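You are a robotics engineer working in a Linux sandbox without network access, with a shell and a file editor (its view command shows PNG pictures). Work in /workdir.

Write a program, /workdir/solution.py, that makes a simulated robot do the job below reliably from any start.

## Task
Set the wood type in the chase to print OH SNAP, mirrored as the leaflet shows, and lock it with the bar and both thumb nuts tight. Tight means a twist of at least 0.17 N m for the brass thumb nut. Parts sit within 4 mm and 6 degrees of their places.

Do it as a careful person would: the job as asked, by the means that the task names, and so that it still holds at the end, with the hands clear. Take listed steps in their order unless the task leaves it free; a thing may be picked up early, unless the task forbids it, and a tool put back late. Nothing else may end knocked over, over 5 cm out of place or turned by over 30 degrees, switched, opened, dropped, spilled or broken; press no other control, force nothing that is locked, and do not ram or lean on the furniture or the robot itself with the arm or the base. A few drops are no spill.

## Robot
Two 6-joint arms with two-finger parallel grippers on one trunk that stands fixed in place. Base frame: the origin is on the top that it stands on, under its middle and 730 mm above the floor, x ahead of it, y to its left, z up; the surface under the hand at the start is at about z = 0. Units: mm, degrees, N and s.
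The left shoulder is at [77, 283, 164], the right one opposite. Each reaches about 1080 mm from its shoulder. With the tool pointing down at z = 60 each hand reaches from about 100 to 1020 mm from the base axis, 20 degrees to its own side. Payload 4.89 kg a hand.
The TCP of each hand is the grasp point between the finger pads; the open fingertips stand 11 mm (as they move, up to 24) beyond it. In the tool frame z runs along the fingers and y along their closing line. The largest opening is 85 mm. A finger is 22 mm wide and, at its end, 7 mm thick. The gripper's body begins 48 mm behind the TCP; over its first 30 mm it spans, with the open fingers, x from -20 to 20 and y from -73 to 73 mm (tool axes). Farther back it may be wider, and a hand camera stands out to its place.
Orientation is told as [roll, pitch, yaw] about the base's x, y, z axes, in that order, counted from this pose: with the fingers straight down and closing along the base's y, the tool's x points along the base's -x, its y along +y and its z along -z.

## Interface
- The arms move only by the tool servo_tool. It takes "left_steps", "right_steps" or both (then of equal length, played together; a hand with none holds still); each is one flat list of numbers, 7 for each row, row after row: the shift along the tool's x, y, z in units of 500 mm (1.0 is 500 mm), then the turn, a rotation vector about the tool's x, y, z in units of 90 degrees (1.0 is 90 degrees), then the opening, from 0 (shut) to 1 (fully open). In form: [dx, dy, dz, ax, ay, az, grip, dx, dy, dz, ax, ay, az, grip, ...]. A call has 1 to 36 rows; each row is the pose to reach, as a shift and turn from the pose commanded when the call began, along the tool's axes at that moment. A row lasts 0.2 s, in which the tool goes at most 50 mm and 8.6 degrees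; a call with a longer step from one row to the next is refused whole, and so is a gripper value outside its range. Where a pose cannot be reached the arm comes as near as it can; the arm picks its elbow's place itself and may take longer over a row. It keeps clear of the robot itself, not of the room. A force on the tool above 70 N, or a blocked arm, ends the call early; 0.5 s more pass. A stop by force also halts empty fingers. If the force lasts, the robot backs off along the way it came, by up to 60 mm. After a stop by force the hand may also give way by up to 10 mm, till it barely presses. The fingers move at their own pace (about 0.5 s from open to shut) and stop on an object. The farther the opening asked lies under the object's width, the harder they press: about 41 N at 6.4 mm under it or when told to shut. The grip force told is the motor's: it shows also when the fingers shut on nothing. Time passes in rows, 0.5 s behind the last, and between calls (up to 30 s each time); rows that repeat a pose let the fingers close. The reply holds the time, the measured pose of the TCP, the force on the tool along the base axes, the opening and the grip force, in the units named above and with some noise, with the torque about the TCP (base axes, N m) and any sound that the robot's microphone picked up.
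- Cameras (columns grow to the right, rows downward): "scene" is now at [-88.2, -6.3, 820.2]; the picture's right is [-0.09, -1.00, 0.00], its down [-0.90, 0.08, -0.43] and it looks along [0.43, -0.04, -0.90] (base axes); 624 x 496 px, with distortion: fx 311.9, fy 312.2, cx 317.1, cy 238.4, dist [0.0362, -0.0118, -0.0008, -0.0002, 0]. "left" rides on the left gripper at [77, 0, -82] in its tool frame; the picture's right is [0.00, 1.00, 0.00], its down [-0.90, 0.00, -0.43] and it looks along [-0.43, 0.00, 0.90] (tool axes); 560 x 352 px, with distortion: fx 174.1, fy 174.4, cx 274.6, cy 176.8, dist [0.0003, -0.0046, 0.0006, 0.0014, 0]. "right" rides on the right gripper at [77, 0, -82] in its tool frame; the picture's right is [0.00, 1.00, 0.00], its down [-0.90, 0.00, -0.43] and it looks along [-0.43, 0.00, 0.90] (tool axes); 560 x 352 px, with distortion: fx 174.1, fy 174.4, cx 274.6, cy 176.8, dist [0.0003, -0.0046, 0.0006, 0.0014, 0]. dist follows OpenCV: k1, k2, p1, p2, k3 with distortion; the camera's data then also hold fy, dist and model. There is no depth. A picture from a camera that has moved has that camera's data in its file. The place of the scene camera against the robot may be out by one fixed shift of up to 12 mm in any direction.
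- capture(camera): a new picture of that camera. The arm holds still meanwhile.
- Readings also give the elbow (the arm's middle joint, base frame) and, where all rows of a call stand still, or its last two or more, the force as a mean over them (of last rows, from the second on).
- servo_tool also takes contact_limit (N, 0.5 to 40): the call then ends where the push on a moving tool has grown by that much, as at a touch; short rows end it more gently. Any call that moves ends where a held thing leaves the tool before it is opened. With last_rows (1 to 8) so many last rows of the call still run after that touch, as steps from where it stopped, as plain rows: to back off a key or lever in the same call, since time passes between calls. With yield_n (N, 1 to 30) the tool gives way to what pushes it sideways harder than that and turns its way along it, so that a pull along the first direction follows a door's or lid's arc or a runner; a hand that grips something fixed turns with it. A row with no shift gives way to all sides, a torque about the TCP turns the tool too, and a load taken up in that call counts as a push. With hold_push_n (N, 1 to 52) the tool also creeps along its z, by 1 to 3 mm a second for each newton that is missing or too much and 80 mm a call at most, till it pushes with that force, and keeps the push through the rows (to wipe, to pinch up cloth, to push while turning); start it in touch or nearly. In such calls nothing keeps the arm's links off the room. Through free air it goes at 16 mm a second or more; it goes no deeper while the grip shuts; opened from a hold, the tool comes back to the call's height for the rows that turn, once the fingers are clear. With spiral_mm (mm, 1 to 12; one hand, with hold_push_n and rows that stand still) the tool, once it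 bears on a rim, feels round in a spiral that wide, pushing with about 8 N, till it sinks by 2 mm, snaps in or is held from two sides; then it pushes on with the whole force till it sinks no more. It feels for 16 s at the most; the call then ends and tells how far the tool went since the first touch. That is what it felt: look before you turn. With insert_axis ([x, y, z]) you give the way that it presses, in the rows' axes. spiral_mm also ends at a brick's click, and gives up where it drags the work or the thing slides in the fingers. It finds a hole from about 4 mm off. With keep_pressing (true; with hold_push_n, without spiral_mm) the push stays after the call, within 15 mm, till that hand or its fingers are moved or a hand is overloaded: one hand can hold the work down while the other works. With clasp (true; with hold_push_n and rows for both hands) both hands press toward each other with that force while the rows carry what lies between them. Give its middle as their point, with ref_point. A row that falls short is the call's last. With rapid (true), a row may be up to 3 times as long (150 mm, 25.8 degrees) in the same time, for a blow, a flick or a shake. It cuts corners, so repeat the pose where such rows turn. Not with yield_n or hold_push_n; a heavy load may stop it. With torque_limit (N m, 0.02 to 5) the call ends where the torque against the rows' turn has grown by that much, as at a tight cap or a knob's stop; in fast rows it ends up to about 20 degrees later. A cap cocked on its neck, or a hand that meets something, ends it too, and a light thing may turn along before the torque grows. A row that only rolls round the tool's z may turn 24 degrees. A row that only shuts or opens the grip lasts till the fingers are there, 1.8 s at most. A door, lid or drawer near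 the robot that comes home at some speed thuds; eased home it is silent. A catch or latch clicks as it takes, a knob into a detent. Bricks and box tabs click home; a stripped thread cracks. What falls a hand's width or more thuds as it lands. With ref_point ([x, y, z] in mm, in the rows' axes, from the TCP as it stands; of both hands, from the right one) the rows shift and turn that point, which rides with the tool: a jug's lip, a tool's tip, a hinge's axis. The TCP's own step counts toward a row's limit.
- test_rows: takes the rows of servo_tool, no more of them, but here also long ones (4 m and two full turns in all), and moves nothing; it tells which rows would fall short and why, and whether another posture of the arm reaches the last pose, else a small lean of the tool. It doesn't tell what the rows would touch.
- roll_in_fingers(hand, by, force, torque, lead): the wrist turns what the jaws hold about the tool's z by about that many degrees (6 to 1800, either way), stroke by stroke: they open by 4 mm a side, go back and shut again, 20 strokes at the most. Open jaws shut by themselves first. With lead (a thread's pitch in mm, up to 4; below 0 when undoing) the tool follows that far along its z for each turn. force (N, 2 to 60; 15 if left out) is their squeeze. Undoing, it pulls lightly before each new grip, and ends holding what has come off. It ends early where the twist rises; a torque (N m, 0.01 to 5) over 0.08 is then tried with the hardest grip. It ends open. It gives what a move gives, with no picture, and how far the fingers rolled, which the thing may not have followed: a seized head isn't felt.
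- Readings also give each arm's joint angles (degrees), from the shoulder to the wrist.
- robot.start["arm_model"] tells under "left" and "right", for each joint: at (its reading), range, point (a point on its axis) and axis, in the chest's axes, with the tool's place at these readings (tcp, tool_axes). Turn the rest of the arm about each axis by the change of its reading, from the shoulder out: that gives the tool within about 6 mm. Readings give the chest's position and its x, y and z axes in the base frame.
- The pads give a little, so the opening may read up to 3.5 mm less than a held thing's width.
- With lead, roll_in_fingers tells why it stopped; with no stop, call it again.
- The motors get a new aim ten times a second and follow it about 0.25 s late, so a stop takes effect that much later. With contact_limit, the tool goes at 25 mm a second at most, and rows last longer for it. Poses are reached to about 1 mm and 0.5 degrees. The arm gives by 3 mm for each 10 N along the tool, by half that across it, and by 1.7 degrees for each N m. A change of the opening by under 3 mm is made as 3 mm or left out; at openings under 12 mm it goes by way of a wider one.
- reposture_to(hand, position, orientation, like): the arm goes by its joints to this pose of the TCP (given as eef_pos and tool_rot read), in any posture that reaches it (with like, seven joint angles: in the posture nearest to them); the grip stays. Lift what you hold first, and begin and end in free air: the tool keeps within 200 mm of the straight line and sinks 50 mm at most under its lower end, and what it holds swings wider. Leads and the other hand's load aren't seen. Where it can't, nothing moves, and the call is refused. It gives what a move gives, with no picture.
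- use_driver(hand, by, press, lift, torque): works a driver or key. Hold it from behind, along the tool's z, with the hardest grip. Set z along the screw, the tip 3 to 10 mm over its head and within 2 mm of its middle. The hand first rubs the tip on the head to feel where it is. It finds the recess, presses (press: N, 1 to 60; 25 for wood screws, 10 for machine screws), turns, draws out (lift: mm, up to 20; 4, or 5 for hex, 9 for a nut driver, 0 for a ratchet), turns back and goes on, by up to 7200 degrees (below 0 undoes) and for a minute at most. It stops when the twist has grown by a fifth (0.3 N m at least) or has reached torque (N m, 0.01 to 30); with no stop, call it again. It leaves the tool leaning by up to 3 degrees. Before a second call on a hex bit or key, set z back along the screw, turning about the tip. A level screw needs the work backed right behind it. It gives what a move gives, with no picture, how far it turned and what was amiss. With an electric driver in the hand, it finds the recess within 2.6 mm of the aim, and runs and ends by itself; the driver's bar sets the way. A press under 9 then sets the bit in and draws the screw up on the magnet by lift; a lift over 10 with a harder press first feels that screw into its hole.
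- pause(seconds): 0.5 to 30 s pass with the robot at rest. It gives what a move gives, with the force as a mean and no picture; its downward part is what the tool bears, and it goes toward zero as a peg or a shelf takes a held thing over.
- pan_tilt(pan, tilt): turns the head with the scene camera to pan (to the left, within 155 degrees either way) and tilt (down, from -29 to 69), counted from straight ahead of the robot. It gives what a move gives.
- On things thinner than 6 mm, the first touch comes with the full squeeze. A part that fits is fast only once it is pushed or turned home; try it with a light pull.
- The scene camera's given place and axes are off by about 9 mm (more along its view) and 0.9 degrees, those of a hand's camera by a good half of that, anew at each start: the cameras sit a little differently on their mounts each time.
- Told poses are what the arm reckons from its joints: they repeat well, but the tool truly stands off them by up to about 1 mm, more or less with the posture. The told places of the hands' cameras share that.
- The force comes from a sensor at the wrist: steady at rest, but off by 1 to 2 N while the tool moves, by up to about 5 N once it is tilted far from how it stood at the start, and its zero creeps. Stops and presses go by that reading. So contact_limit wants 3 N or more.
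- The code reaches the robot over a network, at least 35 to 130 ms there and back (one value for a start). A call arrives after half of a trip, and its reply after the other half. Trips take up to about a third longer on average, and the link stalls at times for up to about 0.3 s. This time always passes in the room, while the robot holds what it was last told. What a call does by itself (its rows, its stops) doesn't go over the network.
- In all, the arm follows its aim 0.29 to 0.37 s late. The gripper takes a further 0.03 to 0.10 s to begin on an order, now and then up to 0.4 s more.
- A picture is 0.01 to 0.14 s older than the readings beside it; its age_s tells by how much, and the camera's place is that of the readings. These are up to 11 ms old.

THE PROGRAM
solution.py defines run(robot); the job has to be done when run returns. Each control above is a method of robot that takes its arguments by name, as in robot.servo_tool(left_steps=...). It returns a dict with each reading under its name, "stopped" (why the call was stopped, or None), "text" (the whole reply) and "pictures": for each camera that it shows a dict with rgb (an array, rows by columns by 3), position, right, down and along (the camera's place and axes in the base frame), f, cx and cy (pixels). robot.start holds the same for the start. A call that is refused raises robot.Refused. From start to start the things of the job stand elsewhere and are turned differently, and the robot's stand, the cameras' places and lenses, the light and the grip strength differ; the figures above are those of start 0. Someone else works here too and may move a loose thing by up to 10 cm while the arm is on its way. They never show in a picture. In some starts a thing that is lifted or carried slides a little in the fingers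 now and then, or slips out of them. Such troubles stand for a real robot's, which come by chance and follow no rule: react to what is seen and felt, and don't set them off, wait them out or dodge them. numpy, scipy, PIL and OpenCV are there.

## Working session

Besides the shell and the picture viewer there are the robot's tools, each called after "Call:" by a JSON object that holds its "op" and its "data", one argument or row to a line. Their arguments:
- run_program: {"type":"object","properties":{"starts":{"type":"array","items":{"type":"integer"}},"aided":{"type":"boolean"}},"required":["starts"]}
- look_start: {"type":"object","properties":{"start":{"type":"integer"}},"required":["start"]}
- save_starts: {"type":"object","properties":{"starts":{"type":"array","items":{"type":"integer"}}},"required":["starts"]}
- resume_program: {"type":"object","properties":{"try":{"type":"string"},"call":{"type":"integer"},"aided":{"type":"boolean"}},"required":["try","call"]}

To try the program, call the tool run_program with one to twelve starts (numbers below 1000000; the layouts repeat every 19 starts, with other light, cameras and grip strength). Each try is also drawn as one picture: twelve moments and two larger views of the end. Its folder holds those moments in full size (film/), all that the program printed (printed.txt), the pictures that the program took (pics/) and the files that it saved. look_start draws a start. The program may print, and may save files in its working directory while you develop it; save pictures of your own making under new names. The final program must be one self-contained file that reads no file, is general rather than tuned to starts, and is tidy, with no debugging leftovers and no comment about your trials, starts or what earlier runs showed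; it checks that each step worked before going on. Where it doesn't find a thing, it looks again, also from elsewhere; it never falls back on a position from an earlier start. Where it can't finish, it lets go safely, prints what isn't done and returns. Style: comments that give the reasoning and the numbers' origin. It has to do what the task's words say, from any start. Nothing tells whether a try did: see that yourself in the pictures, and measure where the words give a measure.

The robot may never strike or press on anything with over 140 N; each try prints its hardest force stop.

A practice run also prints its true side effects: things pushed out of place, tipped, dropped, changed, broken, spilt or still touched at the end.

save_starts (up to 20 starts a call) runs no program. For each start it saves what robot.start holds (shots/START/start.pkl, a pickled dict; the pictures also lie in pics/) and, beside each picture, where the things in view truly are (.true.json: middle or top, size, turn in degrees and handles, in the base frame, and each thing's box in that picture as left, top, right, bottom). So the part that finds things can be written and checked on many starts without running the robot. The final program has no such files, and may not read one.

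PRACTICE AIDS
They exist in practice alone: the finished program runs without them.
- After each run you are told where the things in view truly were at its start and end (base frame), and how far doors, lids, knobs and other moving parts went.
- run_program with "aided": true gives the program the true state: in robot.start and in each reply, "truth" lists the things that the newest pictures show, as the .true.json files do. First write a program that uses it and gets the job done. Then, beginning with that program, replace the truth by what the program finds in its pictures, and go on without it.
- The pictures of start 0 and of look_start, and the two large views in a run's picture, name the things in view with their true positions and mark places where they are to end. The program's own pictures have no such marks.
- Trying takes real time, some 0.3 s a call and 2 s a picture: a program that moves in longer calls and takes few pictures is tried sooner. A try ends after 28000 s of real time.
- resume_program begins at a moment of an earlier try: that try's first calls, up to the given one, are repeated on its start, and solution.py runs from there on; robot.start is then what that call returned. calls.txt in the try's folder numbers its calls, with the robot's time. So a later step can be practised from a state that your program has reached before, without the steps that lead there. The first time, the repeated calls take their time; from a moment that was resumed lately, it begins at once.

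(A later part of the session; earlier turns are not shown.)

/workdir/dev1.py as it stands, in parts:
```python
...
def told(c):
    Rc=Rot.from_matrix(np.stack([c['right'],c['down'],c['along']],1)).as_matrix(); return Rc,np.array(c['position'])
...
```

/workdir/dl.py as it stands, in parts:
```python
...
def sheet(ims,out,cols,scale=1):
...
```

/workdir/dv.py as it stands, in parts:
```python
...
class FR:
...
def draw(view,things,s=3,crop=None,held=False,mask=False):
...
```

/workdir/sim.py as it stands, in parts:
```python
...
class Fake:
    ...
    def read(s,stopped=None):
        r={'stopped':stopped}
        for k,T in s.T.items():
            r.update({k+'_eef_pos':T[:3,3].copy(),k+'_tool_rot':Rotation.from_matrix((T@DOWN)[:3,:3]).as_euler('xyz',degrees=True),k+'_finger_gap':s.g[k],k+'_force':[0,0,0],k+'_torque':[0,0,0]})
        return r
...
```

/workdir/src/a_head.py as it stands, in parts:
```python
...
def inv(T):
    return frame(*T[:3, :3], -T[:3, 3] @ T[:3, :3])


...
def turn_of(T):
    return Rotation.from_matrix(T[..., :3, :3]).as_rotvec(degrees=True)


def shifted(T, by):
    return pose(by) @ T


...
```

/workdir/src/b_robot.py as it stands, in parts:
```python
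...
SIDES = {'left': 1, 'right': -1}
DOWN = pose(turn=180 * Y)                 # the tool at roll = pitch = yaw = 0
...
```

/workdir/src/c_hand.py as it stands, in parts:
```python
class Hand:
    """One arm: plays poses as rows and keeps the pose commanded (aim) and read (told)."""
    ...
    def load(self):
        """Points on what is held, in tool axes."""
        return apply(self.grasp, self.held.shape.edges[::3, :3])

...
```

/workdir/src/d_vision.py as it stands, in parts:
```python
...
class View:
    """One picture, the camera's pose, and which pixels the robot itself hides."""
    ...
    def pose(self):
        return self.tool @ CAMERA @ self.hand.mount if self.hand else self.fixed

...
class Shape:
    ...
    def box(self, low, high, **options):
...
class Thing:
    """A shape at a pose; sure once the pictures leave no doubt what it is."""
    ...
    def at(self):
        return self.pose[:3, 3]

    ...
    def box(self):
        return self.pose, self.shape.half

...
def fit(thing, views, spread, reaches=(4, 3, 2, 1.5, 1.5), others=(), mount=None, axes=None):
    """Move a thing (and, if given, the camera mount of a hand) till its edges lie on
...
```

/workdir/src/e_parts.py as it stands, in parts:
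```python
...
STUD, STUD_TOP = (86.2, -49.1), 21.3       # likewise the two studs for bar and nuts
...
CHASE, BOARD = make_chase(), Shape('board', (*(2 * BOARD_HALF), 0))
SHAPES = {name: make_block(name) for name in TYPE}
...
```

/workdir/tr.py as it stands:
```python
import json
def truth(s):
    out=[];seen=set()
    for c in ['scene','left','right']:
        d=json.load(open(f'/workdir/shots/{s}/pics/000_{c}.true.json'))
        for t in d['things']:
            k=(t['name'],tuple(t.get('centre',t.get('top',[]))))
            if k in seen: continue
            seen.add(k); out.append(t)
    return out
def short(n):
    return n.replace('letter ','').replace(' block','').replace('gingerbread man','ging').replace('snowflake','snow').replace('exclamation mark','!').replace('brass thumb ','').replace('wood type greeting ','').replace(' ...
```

```bash
cd /workdir && cat > t42.py <<'E'
from dv import *
run=sys.argv[1];calls=list(map(int,sys.argv[2:]))
S=pickle.load(open(f'runs/{run}/states.pkl','rb'))
C,_=load(run);H={s:Hand(FR(C[0]['read']),s) for s in SIDES};ims=[]
for call in calls:
    st=pickle.loads(S[min(k for k in S if k>call)])
    for h,x in zip(H.values(),st['hands']): h.mount=np.array(x['mount'])
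    c=[c for c in C if c['call']==call][0]
    for h in H.values(): h.read(c['read'])
    h=H[c['side']];v=View(c['pic'],h,[],0)
    ch=Thing(CHASE,np.array(st['chase']))
    fx=[Thing(SHAPES[x[0]],np.array(x[1])) for x in st['fixed']]
    s=fit(ch,[v],(1.5,1.5,0.2,0.02,0.02,1),(7,5,3,2,1.5,1.5),[t.box() for t in fx])
    print(call,h.side,s,ch.at,turn_of(ch.pose),h.told[:3,3],turn_of(h.told@DOWN),'tcp-stud',(inv(ch.pose)@h.told)[:2,3]-[-STUD[0],STUD[1]])
    ims.append(draw(v,[ch],2)[:,140:980])
sheet(ims,'v/a.png',2,1)
E
python t42.py 023_start5714 729 790
```

```text
729 right 0.5925925925925926 [366.85 -31.03  21.43] [  0.02  -0.02 -90.1 ] [317.7  54.8  75.2] [-0.39 -0.08 90.9 ] tcp-stud [ 0.46 -0.17]
790 left 0.6097560975609756 [366.89 -30.94  21.44] [  0.02  -0.02 -90.19] [317.7  55.8  74.9] [-0.55  0.24 89.9 ] tcp-stud [-0.37 -0.36]
```

View /workdir/v/a.png

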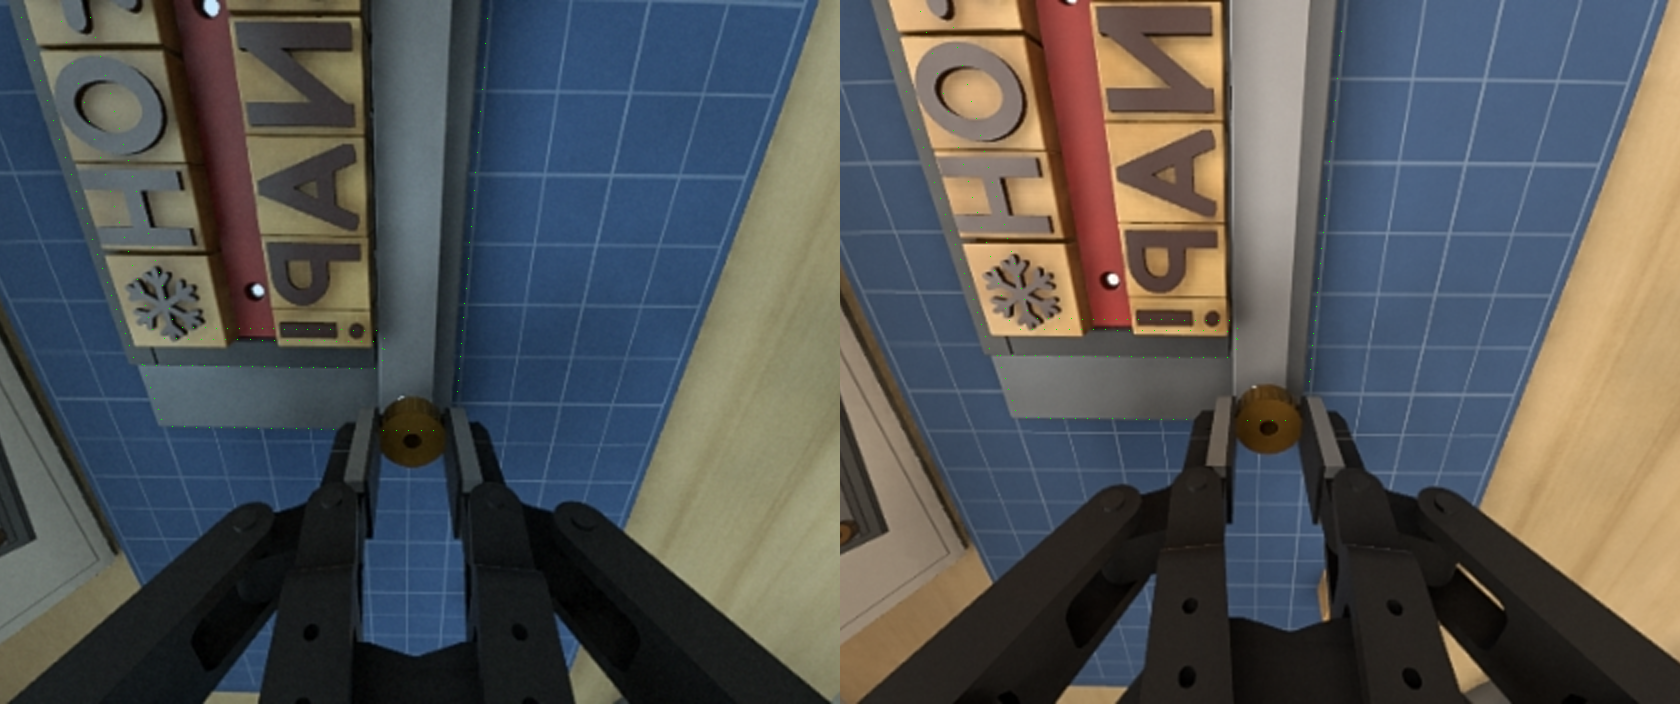

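```bash
cd /workdir && cat > t43.py <<'E'
from dv import *
run='023_start5714'
S=pickle.load(open(f'runs/{run}/states.pkl','rb'))
C,_=load(run);H={s:Hand(FR(C[0]['read']),s) for s in SIDES};ims=[]
for k in sorted(S)[-14:]: st=pickle.loads(S[k]);print(k,np.array(st['chase'])[:3,3],turn_of(np.array(st['chase'])))
call=790
st=pickle.loads(S[min(k for k in S if k>call)])
for h,x in zip(H.values(),st['hands']): h.mount=np.array(x['mount'])
c=[c for c in C if c['call']==call][0]
for h in H.values(): h.read(c['read'])
h=H[c['side']];v=View(c['pic'],h,[],0)
fx=[Thing(SHAPES[x[0]],np.array(x[1])) for x in st['fixed']]
for dx in (0,1,2,3,4):
    ch=Thing(CHASE,shifted(np.array(st['chase']),dx*X))
    s=fit(ch,[v],(1.5,1.5,0.2,0.02,0.02,1),(7,5,3,2,1.5,1.5),[t.box() for t in fx]);a=(round(s,2),ch.at.copy(),turn_of(ch.pose)[2])
    ch=Thing(CHASE,shifted(np.array(st['chase']),dx*X))
    s=fit(ch,[v],(1.5,1.5,0.2,0.02,0.02,1),(2,1.5,1.5),[t.box() for t in fx]);print(dx,a,round(s,2),ch.at,turn_of(ch.pose)[2])
for T in (np.array(st['chase']),pose((369.2,-30.3,21),-90*Z)):
    ims.append(draw(v,[Thing(CHASE,T)],3)[:690,210:1060])
sheet(ims,'v/a.png',2,1)
E
python t43.py
```

```text
557 [370.32 -30.22  21.12] [  0.02  -0.03 -89.95]
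593 [370.32 -30.22  21.12] [  0.02  -0.03 -89.95]
624 [369.84 -30.5   21.38] [  0.02  -0.02 -89.88]
646 [370.26 -30.55  21.54] [  0.02  -0.02 -89.94]
661 [369.99 -30.16  21.61] [  0.02  -0.02 -90.02]
685 [366.92 -29.9   21.47] [  0.02  -0.02 -90.03]
715 [368.15 -29.79  21.52] [  0.02  -0.02 -89.2 ]
767 [366.57 -30.7   21.44] [  0.02  -0.02 -90.2 ]
828 [366.95 -30.78  21.44] [  0.02  -0.02 -90.11]
886 [366.66 -30.87  21.45] [  0.02  -0.02 -90.18]
905 [366.66 -30.87  21.45] [  0.02  -0.02 -90.18]
964 [367.09 -30.96  21.46] [  0.02  -0.02 -90.07]
1022 [366.87 -30.9   21.45] [  0.02  -0.02 -90.14]
1057 [369.41 -30.61  21.51] [  0.02  -0.02 -90.45]
0 (np.float64(0.61), array([366.89, -30.94,  21.44]), np.float64(-90.1924098963847)) 0.62 [366.88 -30.94  21.44] -90.18924595663576
1 (np.float64(0.92), array([369.57, -30.88,  21.42]), np.float64(-90.40236324060335)) 0.63 [366.91 -30.93  21.44] -90.20820438029057
2 (np.float64(0.92), array([369.59, -30.88,  21.42]), np.float64(-90.39424761022183)) 0.93 [369.59 -30.87  21.42] -90.38778868972744
3 (np.float64(0.93), array([369.6 , -30.87,  21.42]), np.float64(-90.38470196883064)) 0.92 [369.6  -30.88  21.42] -90.38192367843796
4 (np.float64(0.93), array([369.6 , -30.86,  21.41]), np.float64(-90.38713078055835)) 0.93 [369.61 -30.87  21.41] -90.39053370793019
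```

View /workdir/v/a.png

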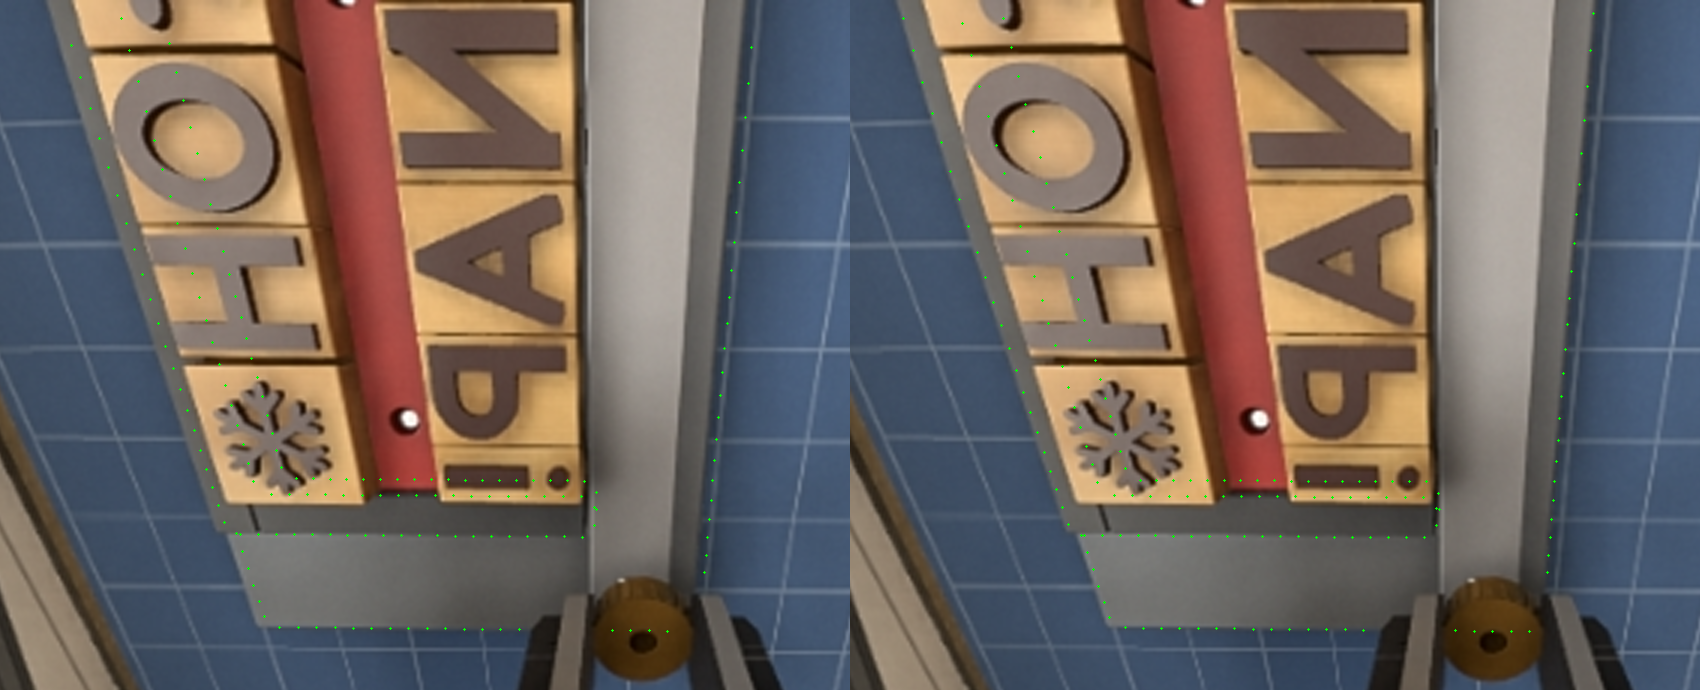

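```bash
cd /workdir && cat src/g_cell.py && cat t42.py t43.py
```

```text
# ------------------------------------------------------- moving and looking round

HEADINGS = (40, 90, 10, 130, 155)          # where the idle arm may be parked
SELF_ROOM, EASY_ROOM = 28, 50              # between the capsules: what the controller mostly, and always, accepts


def viewpoints(at):
    """Tool poses that turn the camera on a spot: from all round, steep or slanting, near or far."""
    poses, costs = [], []
    for side, slant, distance, swing in grid(range(0, 360, 30), (15, 30, 42), (160, 230), (0, -30, 30)):
        eye = at + distance * (pose(turn=side * Z) @ pose(turn=slant * Y))[:3, 2]
        T = tool_pose((0, 0, 0), side + 180 + swing, (25.5 - slant) * Y)
        poses.append(shifted(T, eye - (T @ CAMERA)[:3, 3]))
        costs.append(distance / 50 + abs(swing) / 50)
    return np.array(poses), np.array(costs)


def yaws_near(thing, spread):
    """Headings to try for a thing: all round for a small one, near its present one for a strip."""
    if not thing.shape.long:
        return range(0, 360, 10)
    return np.degrees(np.arctan2(thing.pose[1, 0], thing.pose[0, 0])) + np.linspace(-spread, spread, 9)


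class Cell:
    """The two arms and what is known of the table.  One arm works at a time."""

    def __init__(self, robot):
        self.robot = robot
        self.hands = [Hand(robot, side) for side in SIDES]
        self.board = self.chase = self.leaflet = None
        self.loose, self.fixed = [], []    # things that lie about, and things that are set
        self.surveyed = False              # True while nothing is known to have moved since the survey
        self.tried = []                    # (hand, pose) for each pick and set-down begun so far
        self.random = np.random.default_rng(0)

    def other(self, hand):
        return self.hands[hand is self.hands[0]]

    def boxes(self, but=None):
        """All that the arms must keep off."""
        boxes = [(pose(-50 * Z), np.array([3000, 3000, 50]))]
        if self.chase:
            B, C = self.board.pose, self.chase.pose
            boxes += [(B @ pose(-20 * Z), np.r_[BOARD_HALF, 20]), (C @ pose(-10 * Z), CHASE.half), self.leaflet]
            boxes += [(C @ pose((low + high) / 2), (high - low) / 2) for low, high in CHASE.solids]
            # Behind the board the window sill juts out 230 mm high, and past that is the wall.
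            boxes += [(B @ pose((0, front + 300, 0)), np.array([3000, 300, top]))
                      for front, top in ((320, 240), (385, 2000))]
            for s in (-1, 1):
                boxes.append((C @ pose((s * STUD[0], STUD[1], 0)), np.array([3, 3, STUD_TOP])))
                # Past the surveyed area stands clutter: low at first, further out another leaflet.
                boxes += [(B @ pose((s * (near + 400), 0, 0)), np.array([400, 600, top]))
                          for near, top in ((530, 60), (690, 270))]
        return boxes + [thing.box() for thing in self.loose + self.fixed if thing is not but]

    def room(self, hand, poses):
        """Room round an arm and its load at each pose."""
        points = hand_points(round(hand.gap))
        if not hand.held:
            return room_gaps(hand.side, poses, points, self.boxes())
        return np.minimum(room_gaps(hand.side, poses, np.vstack([points, hand.load()]), self.boxes()),
                          column_gaps(apply(poses, hand.load())).min(1))

    def parkings(self, hand, poses):
        """Headings of the idle arm, the present one first, and for each the room that it leaves at each pose."""
        idle = self.other(hand)
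        headings = sorted(HEADINGS, key=lambda heading: heading != idle.heading)
        arms = posture(idle.side, np.array([idle.parked(heading) for heading in headings]))[1]
        return headings, np.minimum(EASY_ROOM, [robot_gaps(hand.side, poses, arm)[0] for arm in arms])

    def staleness(self, hand, poses, since=0):
        """How often this hand has tried much the same as each of these poses."""
        return sum(((norm((poses - T)[:, :3, 3]) < 15) & (norm((poses - T)[:, :3, :3]).max(1) < 0.15)
                    for user, T in self.tried[since:] if user is hand), np.zeros(len(poses)))

    def routes(self, hand, goal):
        """Lists of stops toward a goal: straight, then up and over, then by chance places."""
        start = hand.aim
        yield [goal]
        for z in (100, 170, 260, 350):
            up, over = (shifted(T, max(0, z - T[2, 3]) * Z) for T in (start, goal))
            yield from ([up, goal], [over, goal], [up, over, goal])
        for _ in range(150):
            place = self.random.uniform((220, -350, 130), (420, 350, 360))
            ends = [T @ pose(-self.random.choice([0, 50, 110]) * Z) for T in (start, goal)]
            turned = [shifted(T, place - T[:3, 3]) for T in ends]
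            yield [ends[0], *[turned, turned[:1], turned[1:]][self.random.integers(3)], ends[1], goal]

    def route(self, hand, goal):
        """The first route that keeps clear of the robot and the room, or None."""
        idle, ends = self.other(hand).arm(), np.array([hand.aim, goal])
        # Where the way begins or ends in a tight place, that much room has to do.
        self_room = min(SELF_ROOM, robot_gaps(hand.side, ends, idle)[0][0] - 2)
        room = np.minimum(10, self.room(hand, ends) - 1)
        if robot_gaps(hand.side, ends, idle)[0][1] < self_room:
            return None
        refusals = 0
        for stops in self.routes(hand, goal):
            poses = blend(hand.side, hand.aim, stops, 20)
            gaps, joints, _ = robot_gaps(hand.side, np.vstack([ends[:1], poses]), idle)
            if gaps[1:].min() < max(self_room, 0) or np.abs(np.diff(joints, axis=0)).max() > 25:
                continue
            need = np.minimum(10, (room + 0.05 * norm(poses[:, None, :3, 3] - ends[:, :3, 3])).min(1))
            if (self.room(hand, poses) >= need).all():
                if hand.can_play(poses):
                    return stops
                refusals += 1
                if refusals == 8:
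                    break
        return None

    def travel(self, hand, goal):
        stops = self.route(hand, goal)
        if stops is None:
            return False
        hand.heading = None
        for stop in stops:                 # a load is carried at 100 mm a second
            start = hand.aim
            if norm((stop - start).ravel()) > 0.01 and hand.move(stop, step=20 if hand.held else 40):
                hand.play(blend(hand.side, hand.aim, [start], 10)[:4])      # back off the way it came
                raise Setback('the arm was stopped on its way')
        return True

    def park(self, hand, heading=HEADINGS[0]):
        """Fold the arm in front, then swing it round its base from heading to heading."""
        ring = sorted(HEADINGS)
        while hand.heading != heading:
            if hand.heading is None:
                step = min(heading, HEADINGS[0])
            else:
                step = ring[ring.index(hand.heading) + np.sign(heading - hand.heading)]
            if not self.travel(hand, hand.parked(step)):
                return False
            hand.heading = step
        return True

    def go(self, hand, goal, then=()):
        """Bring the tool to a pose, with the idle arm parked so that it and the poses
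        that follow are in reach.  False if there is no way."""
        idle = self.other(hand)
        headings, rooms = self.parkings(hand, np.array([goal, *then]))
        rooms = rooms.min(1)
        for heading in [headings[k] for k in np.argsort(-rooms, kind='stable')[:3] if rooms[k] > SELF_ROOM]:
            # This arm may have to make way before the idle one can turn.
            if self.park(idle, heading) or (self.park(hand) and self.park(idle, heading)):
                if hand.heading is not None:
                    self.park(hand, min(hand.heading, HEADINGS[0]))
                if self.travel(hand, goal):
                    return True
        log('no way', hand.side, goal[:3, 3], 'from', hand.aim[:3, 3], rooms)  # dbg
        return False

    def look(self, hand, margin=4, close=False):
        """A view from a hand.  What is close at its fingers cannot be hidden by any other link."""
        links = [*zip(hand.arm()[:3], RADII), *zip(self.other(hand).arm(), RADII), *zip(MAST, MAST_RADII)]
        return View(self.robot.capture(camera=hand.side)['pictures'][hand.side], hand, [] if close else links, margin)

    def look_from(self, hand, wishes, margin=4):
        """Views from tool poses given over the chase as (x, y, z, yaw, lean); a pose that
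        is out of reach is moved forward and up till it can be had."""
        views = []
        for x, y, z, yaw, lean in wishes:
            for k in range(6):
                T = self.chase.pose @ tool_pose((x, y + 15 * k, z + 8 * k), 90 + yaw, lean * Y)
                if self.room(hand, T[None])[0] > 15 and self.go(hand, T):
                    views.append(self.look(hand, margin))
                    break
        return views

    def wake(self):
        """Lift both hands off the leaflet, park them and find the chase with the head."""
        for hand in self.hands:
            hand.move(shifted(hand.aim, (-20, 0, max(0, 350 - hand.aim[2, 3]))))
        for hand in self.hands:
            self.park(hand)
        links = [link for hand in self.hands for link in zip(hand.arm(), RADII)]
        for pan, tilt in (None, None), (0, 62), (20, 55), (-20, 55):
            if pan is not None:
                self.robot.pan_tilt(pan=pan, tilt=tilt)
            view = View(self.robot.capture(camera='scene')['pictures']['scene'], None, links)
            self.board, self.chase = find_board([view], BOARD_TOP + 5)
            if self.chase:
                # Till the leaflet is measured, take it for a wall all along the board.
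                self.leaflet = leaflet_box(self.board, -600, 600, BOARD_HALF[1] + 8)
                return
        raise Trouble('the chase was not found')

    def calibrate(self, hand):
        """Find the chase and the camera's true mount together, from views all round the chase."""
        s = SIDES[hand.side]
        views = self.look_from(hand, [
            (0, 15, 80, 0, 0), (0, 20, 75, 0, 22), (s * -25, -10, 80, s * 90, 0), (s * -15, -10, 90, s * 90, -20),
            (s * 25, -10, 80, s * -90, 0), (s * 27, -10, 75, s * -90, 20), (0, -25, 80, s * -160, 0)], 14)
        fits = []
        for ahead in (0, -12, 12, -24, 24):                # a fit draws in from about 15 mm
            hand.mount = pose(ahead * Z)
            chase = find_board(views, PLATE_TOP)[1] or Thing(CHASE, self.chase.pose)
            share = fit(chase, views, (10, 10, 0.7, 0.1, 0.1, 3), (12, 12, 8, 8, 6, 4, 3, 2, 1.5, 1.5), mount=hand)
            fits.append((share, chase, hand.mount))
        share, chase, hand.mount = max(fits, key=lambda result: result[0])
        log('calibrated', hand.side, len(views), share, chase.at, turn_of(chase.pose), hand.mount[:3, 3], turn_of(hand.mount))  # dbg
        if len(views) < 4 or share < 0.45:
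            hand.mount = np.eye(4)
            raise Setback('the %s camera did not make out the chase' % hand.side)
        self.chase, hand.calibrated = chase, True
        for view in views:
            view.mask(4)
        return views

    def sweep(self, hand, scatter):
        """Views of this hand's half of the table; the last ones look down by the arms' feet and the mast.
        Each is taken from up to scatter mm and degrees off its usual place."""
        s = SIDES[hand.side]
        stations = np.array([(-20, 50, 90), (110, 50, 90), (250, 50, 90), (390, 50, 90), (330, -70, 150),
                             (300, -90, -90), (160, -90, -90), (20, -90, -90), (70, -130, -150), (110, -110, 130)])
        stations = stations + self.random.uniform(-scatter, scatter, stations.shape)
        return self.look_from(hand, [(-s * x, y, 150, s * yaw, 0) for x, y, yaw in stations])

    def survey(self, scatter):
        """Look over the whole table and list what lies about."""
        views = []
        for hand in self.hands:
            if not hand.calibrated:
                views += self.calibrate(hand)
            views += self.sweep(hand, scatter)
        self.board = find_board(views, BOARD_TOP)[0] or self.board
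        plan = Plan(views, self.board, self.chase)
        self.leaflet = find_leaflet(plan, self.board) or self.leaflet
        self.loose = find_things(plan, views, self.board, self.chase, self.leaflet, self.fixed)
        self.surveyed = True
        names = [thing.name for thing in self.loose + self.fixed]
        for thing in self.loose:
            thing.sure &= names.count(thing.name) <= 1 + (thing.name == 'nut') and not thing.shape.long
        log('board', self.board.at, turn_of(self.board.pose))  # dbg
        for thing in self.loose: report('survey', thing)  # dbg

    def follow_chase(self, views, held=()):
        """The chase stands loose on the board, so measure it anew; what is set in it moves along."""
        before = self.chase.pose
        share = fit(self.chase, views, (1.5, 1.5, 0.2, 0.02, 0.02, 1), (7, 5, 3, 2, 1.5, 1.5),
                    [thing.box() for thing in (*self.fixed, *held)])
        log('chase', share, (inv(before) @ self.chase.pose)[:3, 3], turn_of(inv(before) @ self.chase.pose)[2])  # dbg
        if share < 0.4:
            self.chase.pose = before
        for thing in self.fixed:
            thing.pose = self.chase.pose @ inv(before) @ thing.pose

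    def next_view(self, at, views, facing):
        """Look at a spot from a new side, if possible one that sees a face with this normal."""
        poses, costs = viewpoints(at)
        eyes = (poses @ CAMERA)[:, :3, 3]
        ways = unit(eyes - at)
        for view in views:
            costs = costs + np.maximum(0, 50 - angle(ways, view.eye - at)) / 12
        costs = costs + np.maximum(0, angle(ways, facing) - 30) / 20
        sight_lines = at + np.linspace(0.2, 1, 9)[:, None, None] * (eyes - at)
        costs[box_gaps(sight_lines, [self.leaflet]).min(0) < 8] = np.inf
        choices = []
        for hand in self.hands:
            rooms = self.parkings(hand, poses)[1]
            # Tight reaches cost extra, and so do moving the idle arm, changing hands and turning the wrist.
            total = (costs + (EASY_ROOM - rooms.max(0)) / 10 + 0.5 * (rooms[0] < EASY_ROOM)
                     + 0.7 * (hand.heading is not None) + 0.2 * norm((poses - hand.aim)[:, :3, 0]))
            possible = (rooms.max(0) > SELF_ROOM) & (total < np.inf)
            choices += [(total[k], hand, poses[k]) for k in np.nonzero(possible)[0]]
        tries = 0
        for _, hand, T in sorted(choices, key=lambda choice: choice[0]):
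            if self.room(hand, T[None])[0] > 12:
                if self.go(hand, T):
                    return self.look(hand)
                tries += 1
                if tries == 6:
                    break
        return None

    def views_of(self, at, count):
        """A few views down on a spot, from different sides."""
        views = []
        for _ in range(count):
            views += filter(None, [self.next_view(at, views, Z)])
        return views

    def stands_alone(self, thing):
        """False if what was seen is only another look at something known."""
        return box_gaps(thing.at[None], [t.box() for t in self.loose + self.fixed] or [self.leaflet])[0] > 2

    def inspect(self, thing):
        """Look closely at a loose thing and put what is really there in its stead."""
        taken = [t.name for t in self.loose + self.fixed if t.sure and t is not thing and t.name in TYPE]
        shapes = [shape for shape in SMALL if shape.name not in taken]
        if thing.shape.long or self.chase.covers(thing.at, 0):
            shapes = [thing.shape]
        views, found = [], thing
        for count in range(1, 5):
            # Of an unread block, look at the side where its letter is thought to be.
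            facing = found.pose[:3, 2] if found.name in TYPE and found.pose[2, 2] > -0.5 else Z
            view = self.next_view(found.at, views, facing)
            if view is None:
                break
            views.append(view)
            if count > 1:
                found = identify(found.at, shapes, views, self.board, self.chase, yaws_near(found, 4))
                report('inspect %d' % count, found)  # dbg
                if found is None or found.sure or (count == 3 and abs(found.pose[2, 2]) < 0.2):
                    break
        self.loose.remove(thing)
        if found and self.stands_alone(found):
            found.inspected = True
            self.loose.append(found)

    def find_dropped(self, thing):
        """Search round the spot where a thing was lost.  It may lie on the type,
        where the survey could not tell it by its colour."""
        at = thing.at * [1, 1, 0] + 30 * Z
        views = self.views_of(at, 2)
        self.loose.remove(thing)
        found = [identify(at + step, [thing.shape], views, self.board, self.chase, yaws_near(thing, 20))
                 for step in grid((-18, 0, 18), (-18, 0, 18), [0])]
        found = [guess for guess in found if guess and self.stands_alone(guess)]
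        if found:
            self.loose.append(max(found, key=lambda guess: guess.score))
            self.loose[-1].doubt()
            report('dropped', self.loose[-1])  # dbg

    def likeliest(self, name, widely):
        """Inspect what is taken for the thing, and if widely also what else may be it, till it is found.
        A block that lies on its side can't be read well, but it is no spare type: that stands upright."""
        while True:
            for thing in self.loose:
                unreadable = thing.inspected and thing.score > 30 and not thing.upright_type()
                if thing.name == name and (thing.sure or unreadable):
                    return thing
            open_ones = [t for t in self.loose if not (t.sure or t.inspected)
                         and (t.name == name or widely and not (t.shape.long or SHAPES[name].long))]
            if not open_ones:
                break
            self.inspect(max(open_ones, key=lambda t: (t.name == name, t.score)))
        spares_known = {'E', 'T'} <= {t.name for t in self.loose if t.sure}
        unread = [t for t in self.loose if widely and name in TYPE and t.name in TYPE and not t.sure
                  and t.score > 30 and (spares_known or not t.upright_type())]
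        return max(unread, key=lambda t: (t.name == name, t.score), default=None)

    def locate(self, name):
        """The loose thing of this name, or else a block that may turn out to be it.
        If what is known does not show it, the table is surveyed, and then again from other places."""
        for scatter in (None, 0, 20, 35, 35):
            if scatter is not None:
                self.survey(scatter)
            thing = self.likeliest(name, widely=self.surveyed)
            if thing:
                return thing
        raise Trouble('the %s was not found' % name)


from dv import *
run=sys.argv[1];calls=list(map(int,sys.argv[2:]))
S=pickle.load(open(f'runs/{run}/states.pkl','rb'))
C,_=load(run);H={s:Hand(FR(C[0]['read']),s) for s in SIDES};ims=[]
for call in calls:
    st=pickle.loads(S[min(k for k in S if k>call)])
    for h,x in zip(H.values(),st['hands']): h.mount=np.array(x['mount'])
    c=[c for c in C if c['call']==call][0]
    for h in H.values(): h.read(c['read'])
    h=H[c['side']];v=View(c['pic'],h,[],0)
    ch=Thing(CHASE,np.array(st['chase']))
    fx=[Thing(SHAPES[x[0]],np.array(x[1])) for x in st['fixed']]
    s=fit(ch,[v],(1.5,1.5,0.2,0.02,0.02,1),(7,5,3,2,1.5,1.5),[t.box() for t in fx])
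    print(call,h.side,s,ch.at,turn_of(ch.pose),h.told[:3,3],turn_of(h.told@DOWN),'tcp-stud',(inv(ch.pose)@h.told)[:2,3]-[-STUD[0],STUD[1]])
    ims.append(draw(v,[ch],2)[:,140:980])
sheet(ims,'v/a.png',2,1)
from dv import *
run='023_start5714'
S=pickle.load(open(f'runs/{run}/states.pkl','rb'))
C,_=load(run);H={s:Hand(FR(C[0]['read']),s) for s in SIDES};ims=[]
for k in sorted(S)[-14:]: st=pickle.loads(S[k]);print(k,np.array(st['chase'])[:3,3],turn_of(np.array(st['chase'])))
call=790
st=pickle.loads(S[min(k for k in S if k>call)])
for h,x in zip(H.values(),st['hands']): h.mount=np.array(x['mount'])
c=[c for c in C if c['call']==call][0]
for h in H.values(): h.read(c['read'])
h=H[c['side']];v=View(c['pic'],h,[],0)
fx=[Thing(SHAPES[x[0]],np.array(x[1])) for x in st['fixed']]
for dx in (0,1,2,3,4):
    ch=Thing(CHASE,shifted(np.array(st['chase']),dx*X))
    s=fit(ch,[v],(1.5,1.5,0.2,0.02,0.02,1),(7,5,3,2,1.5,1.5),[t.box() for t in fx]);a=(round(s,2),ch.at.copy(),turn_of(ch.pose)[2])
    ch=Thing(CHASE,shifted(np.array(st['chase']),dx*X))
    s=fit(ch,[v],(1.5,1.5,0.2,0.02,0.02,1),(2,1.5,1.5),[t.box() for t in fx]);print(dx,a,round(s,2),ch.at,turn_of(ch.pose)[2])
for T in (np.array(st['chase']),pose((369.2,-30.3,21),-90*Z)):
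    ims.append(draw(v,[Thing(CHASE,T)],3)[:690,210:1060])
sheet(ims,'v/a.png',2,1)
```

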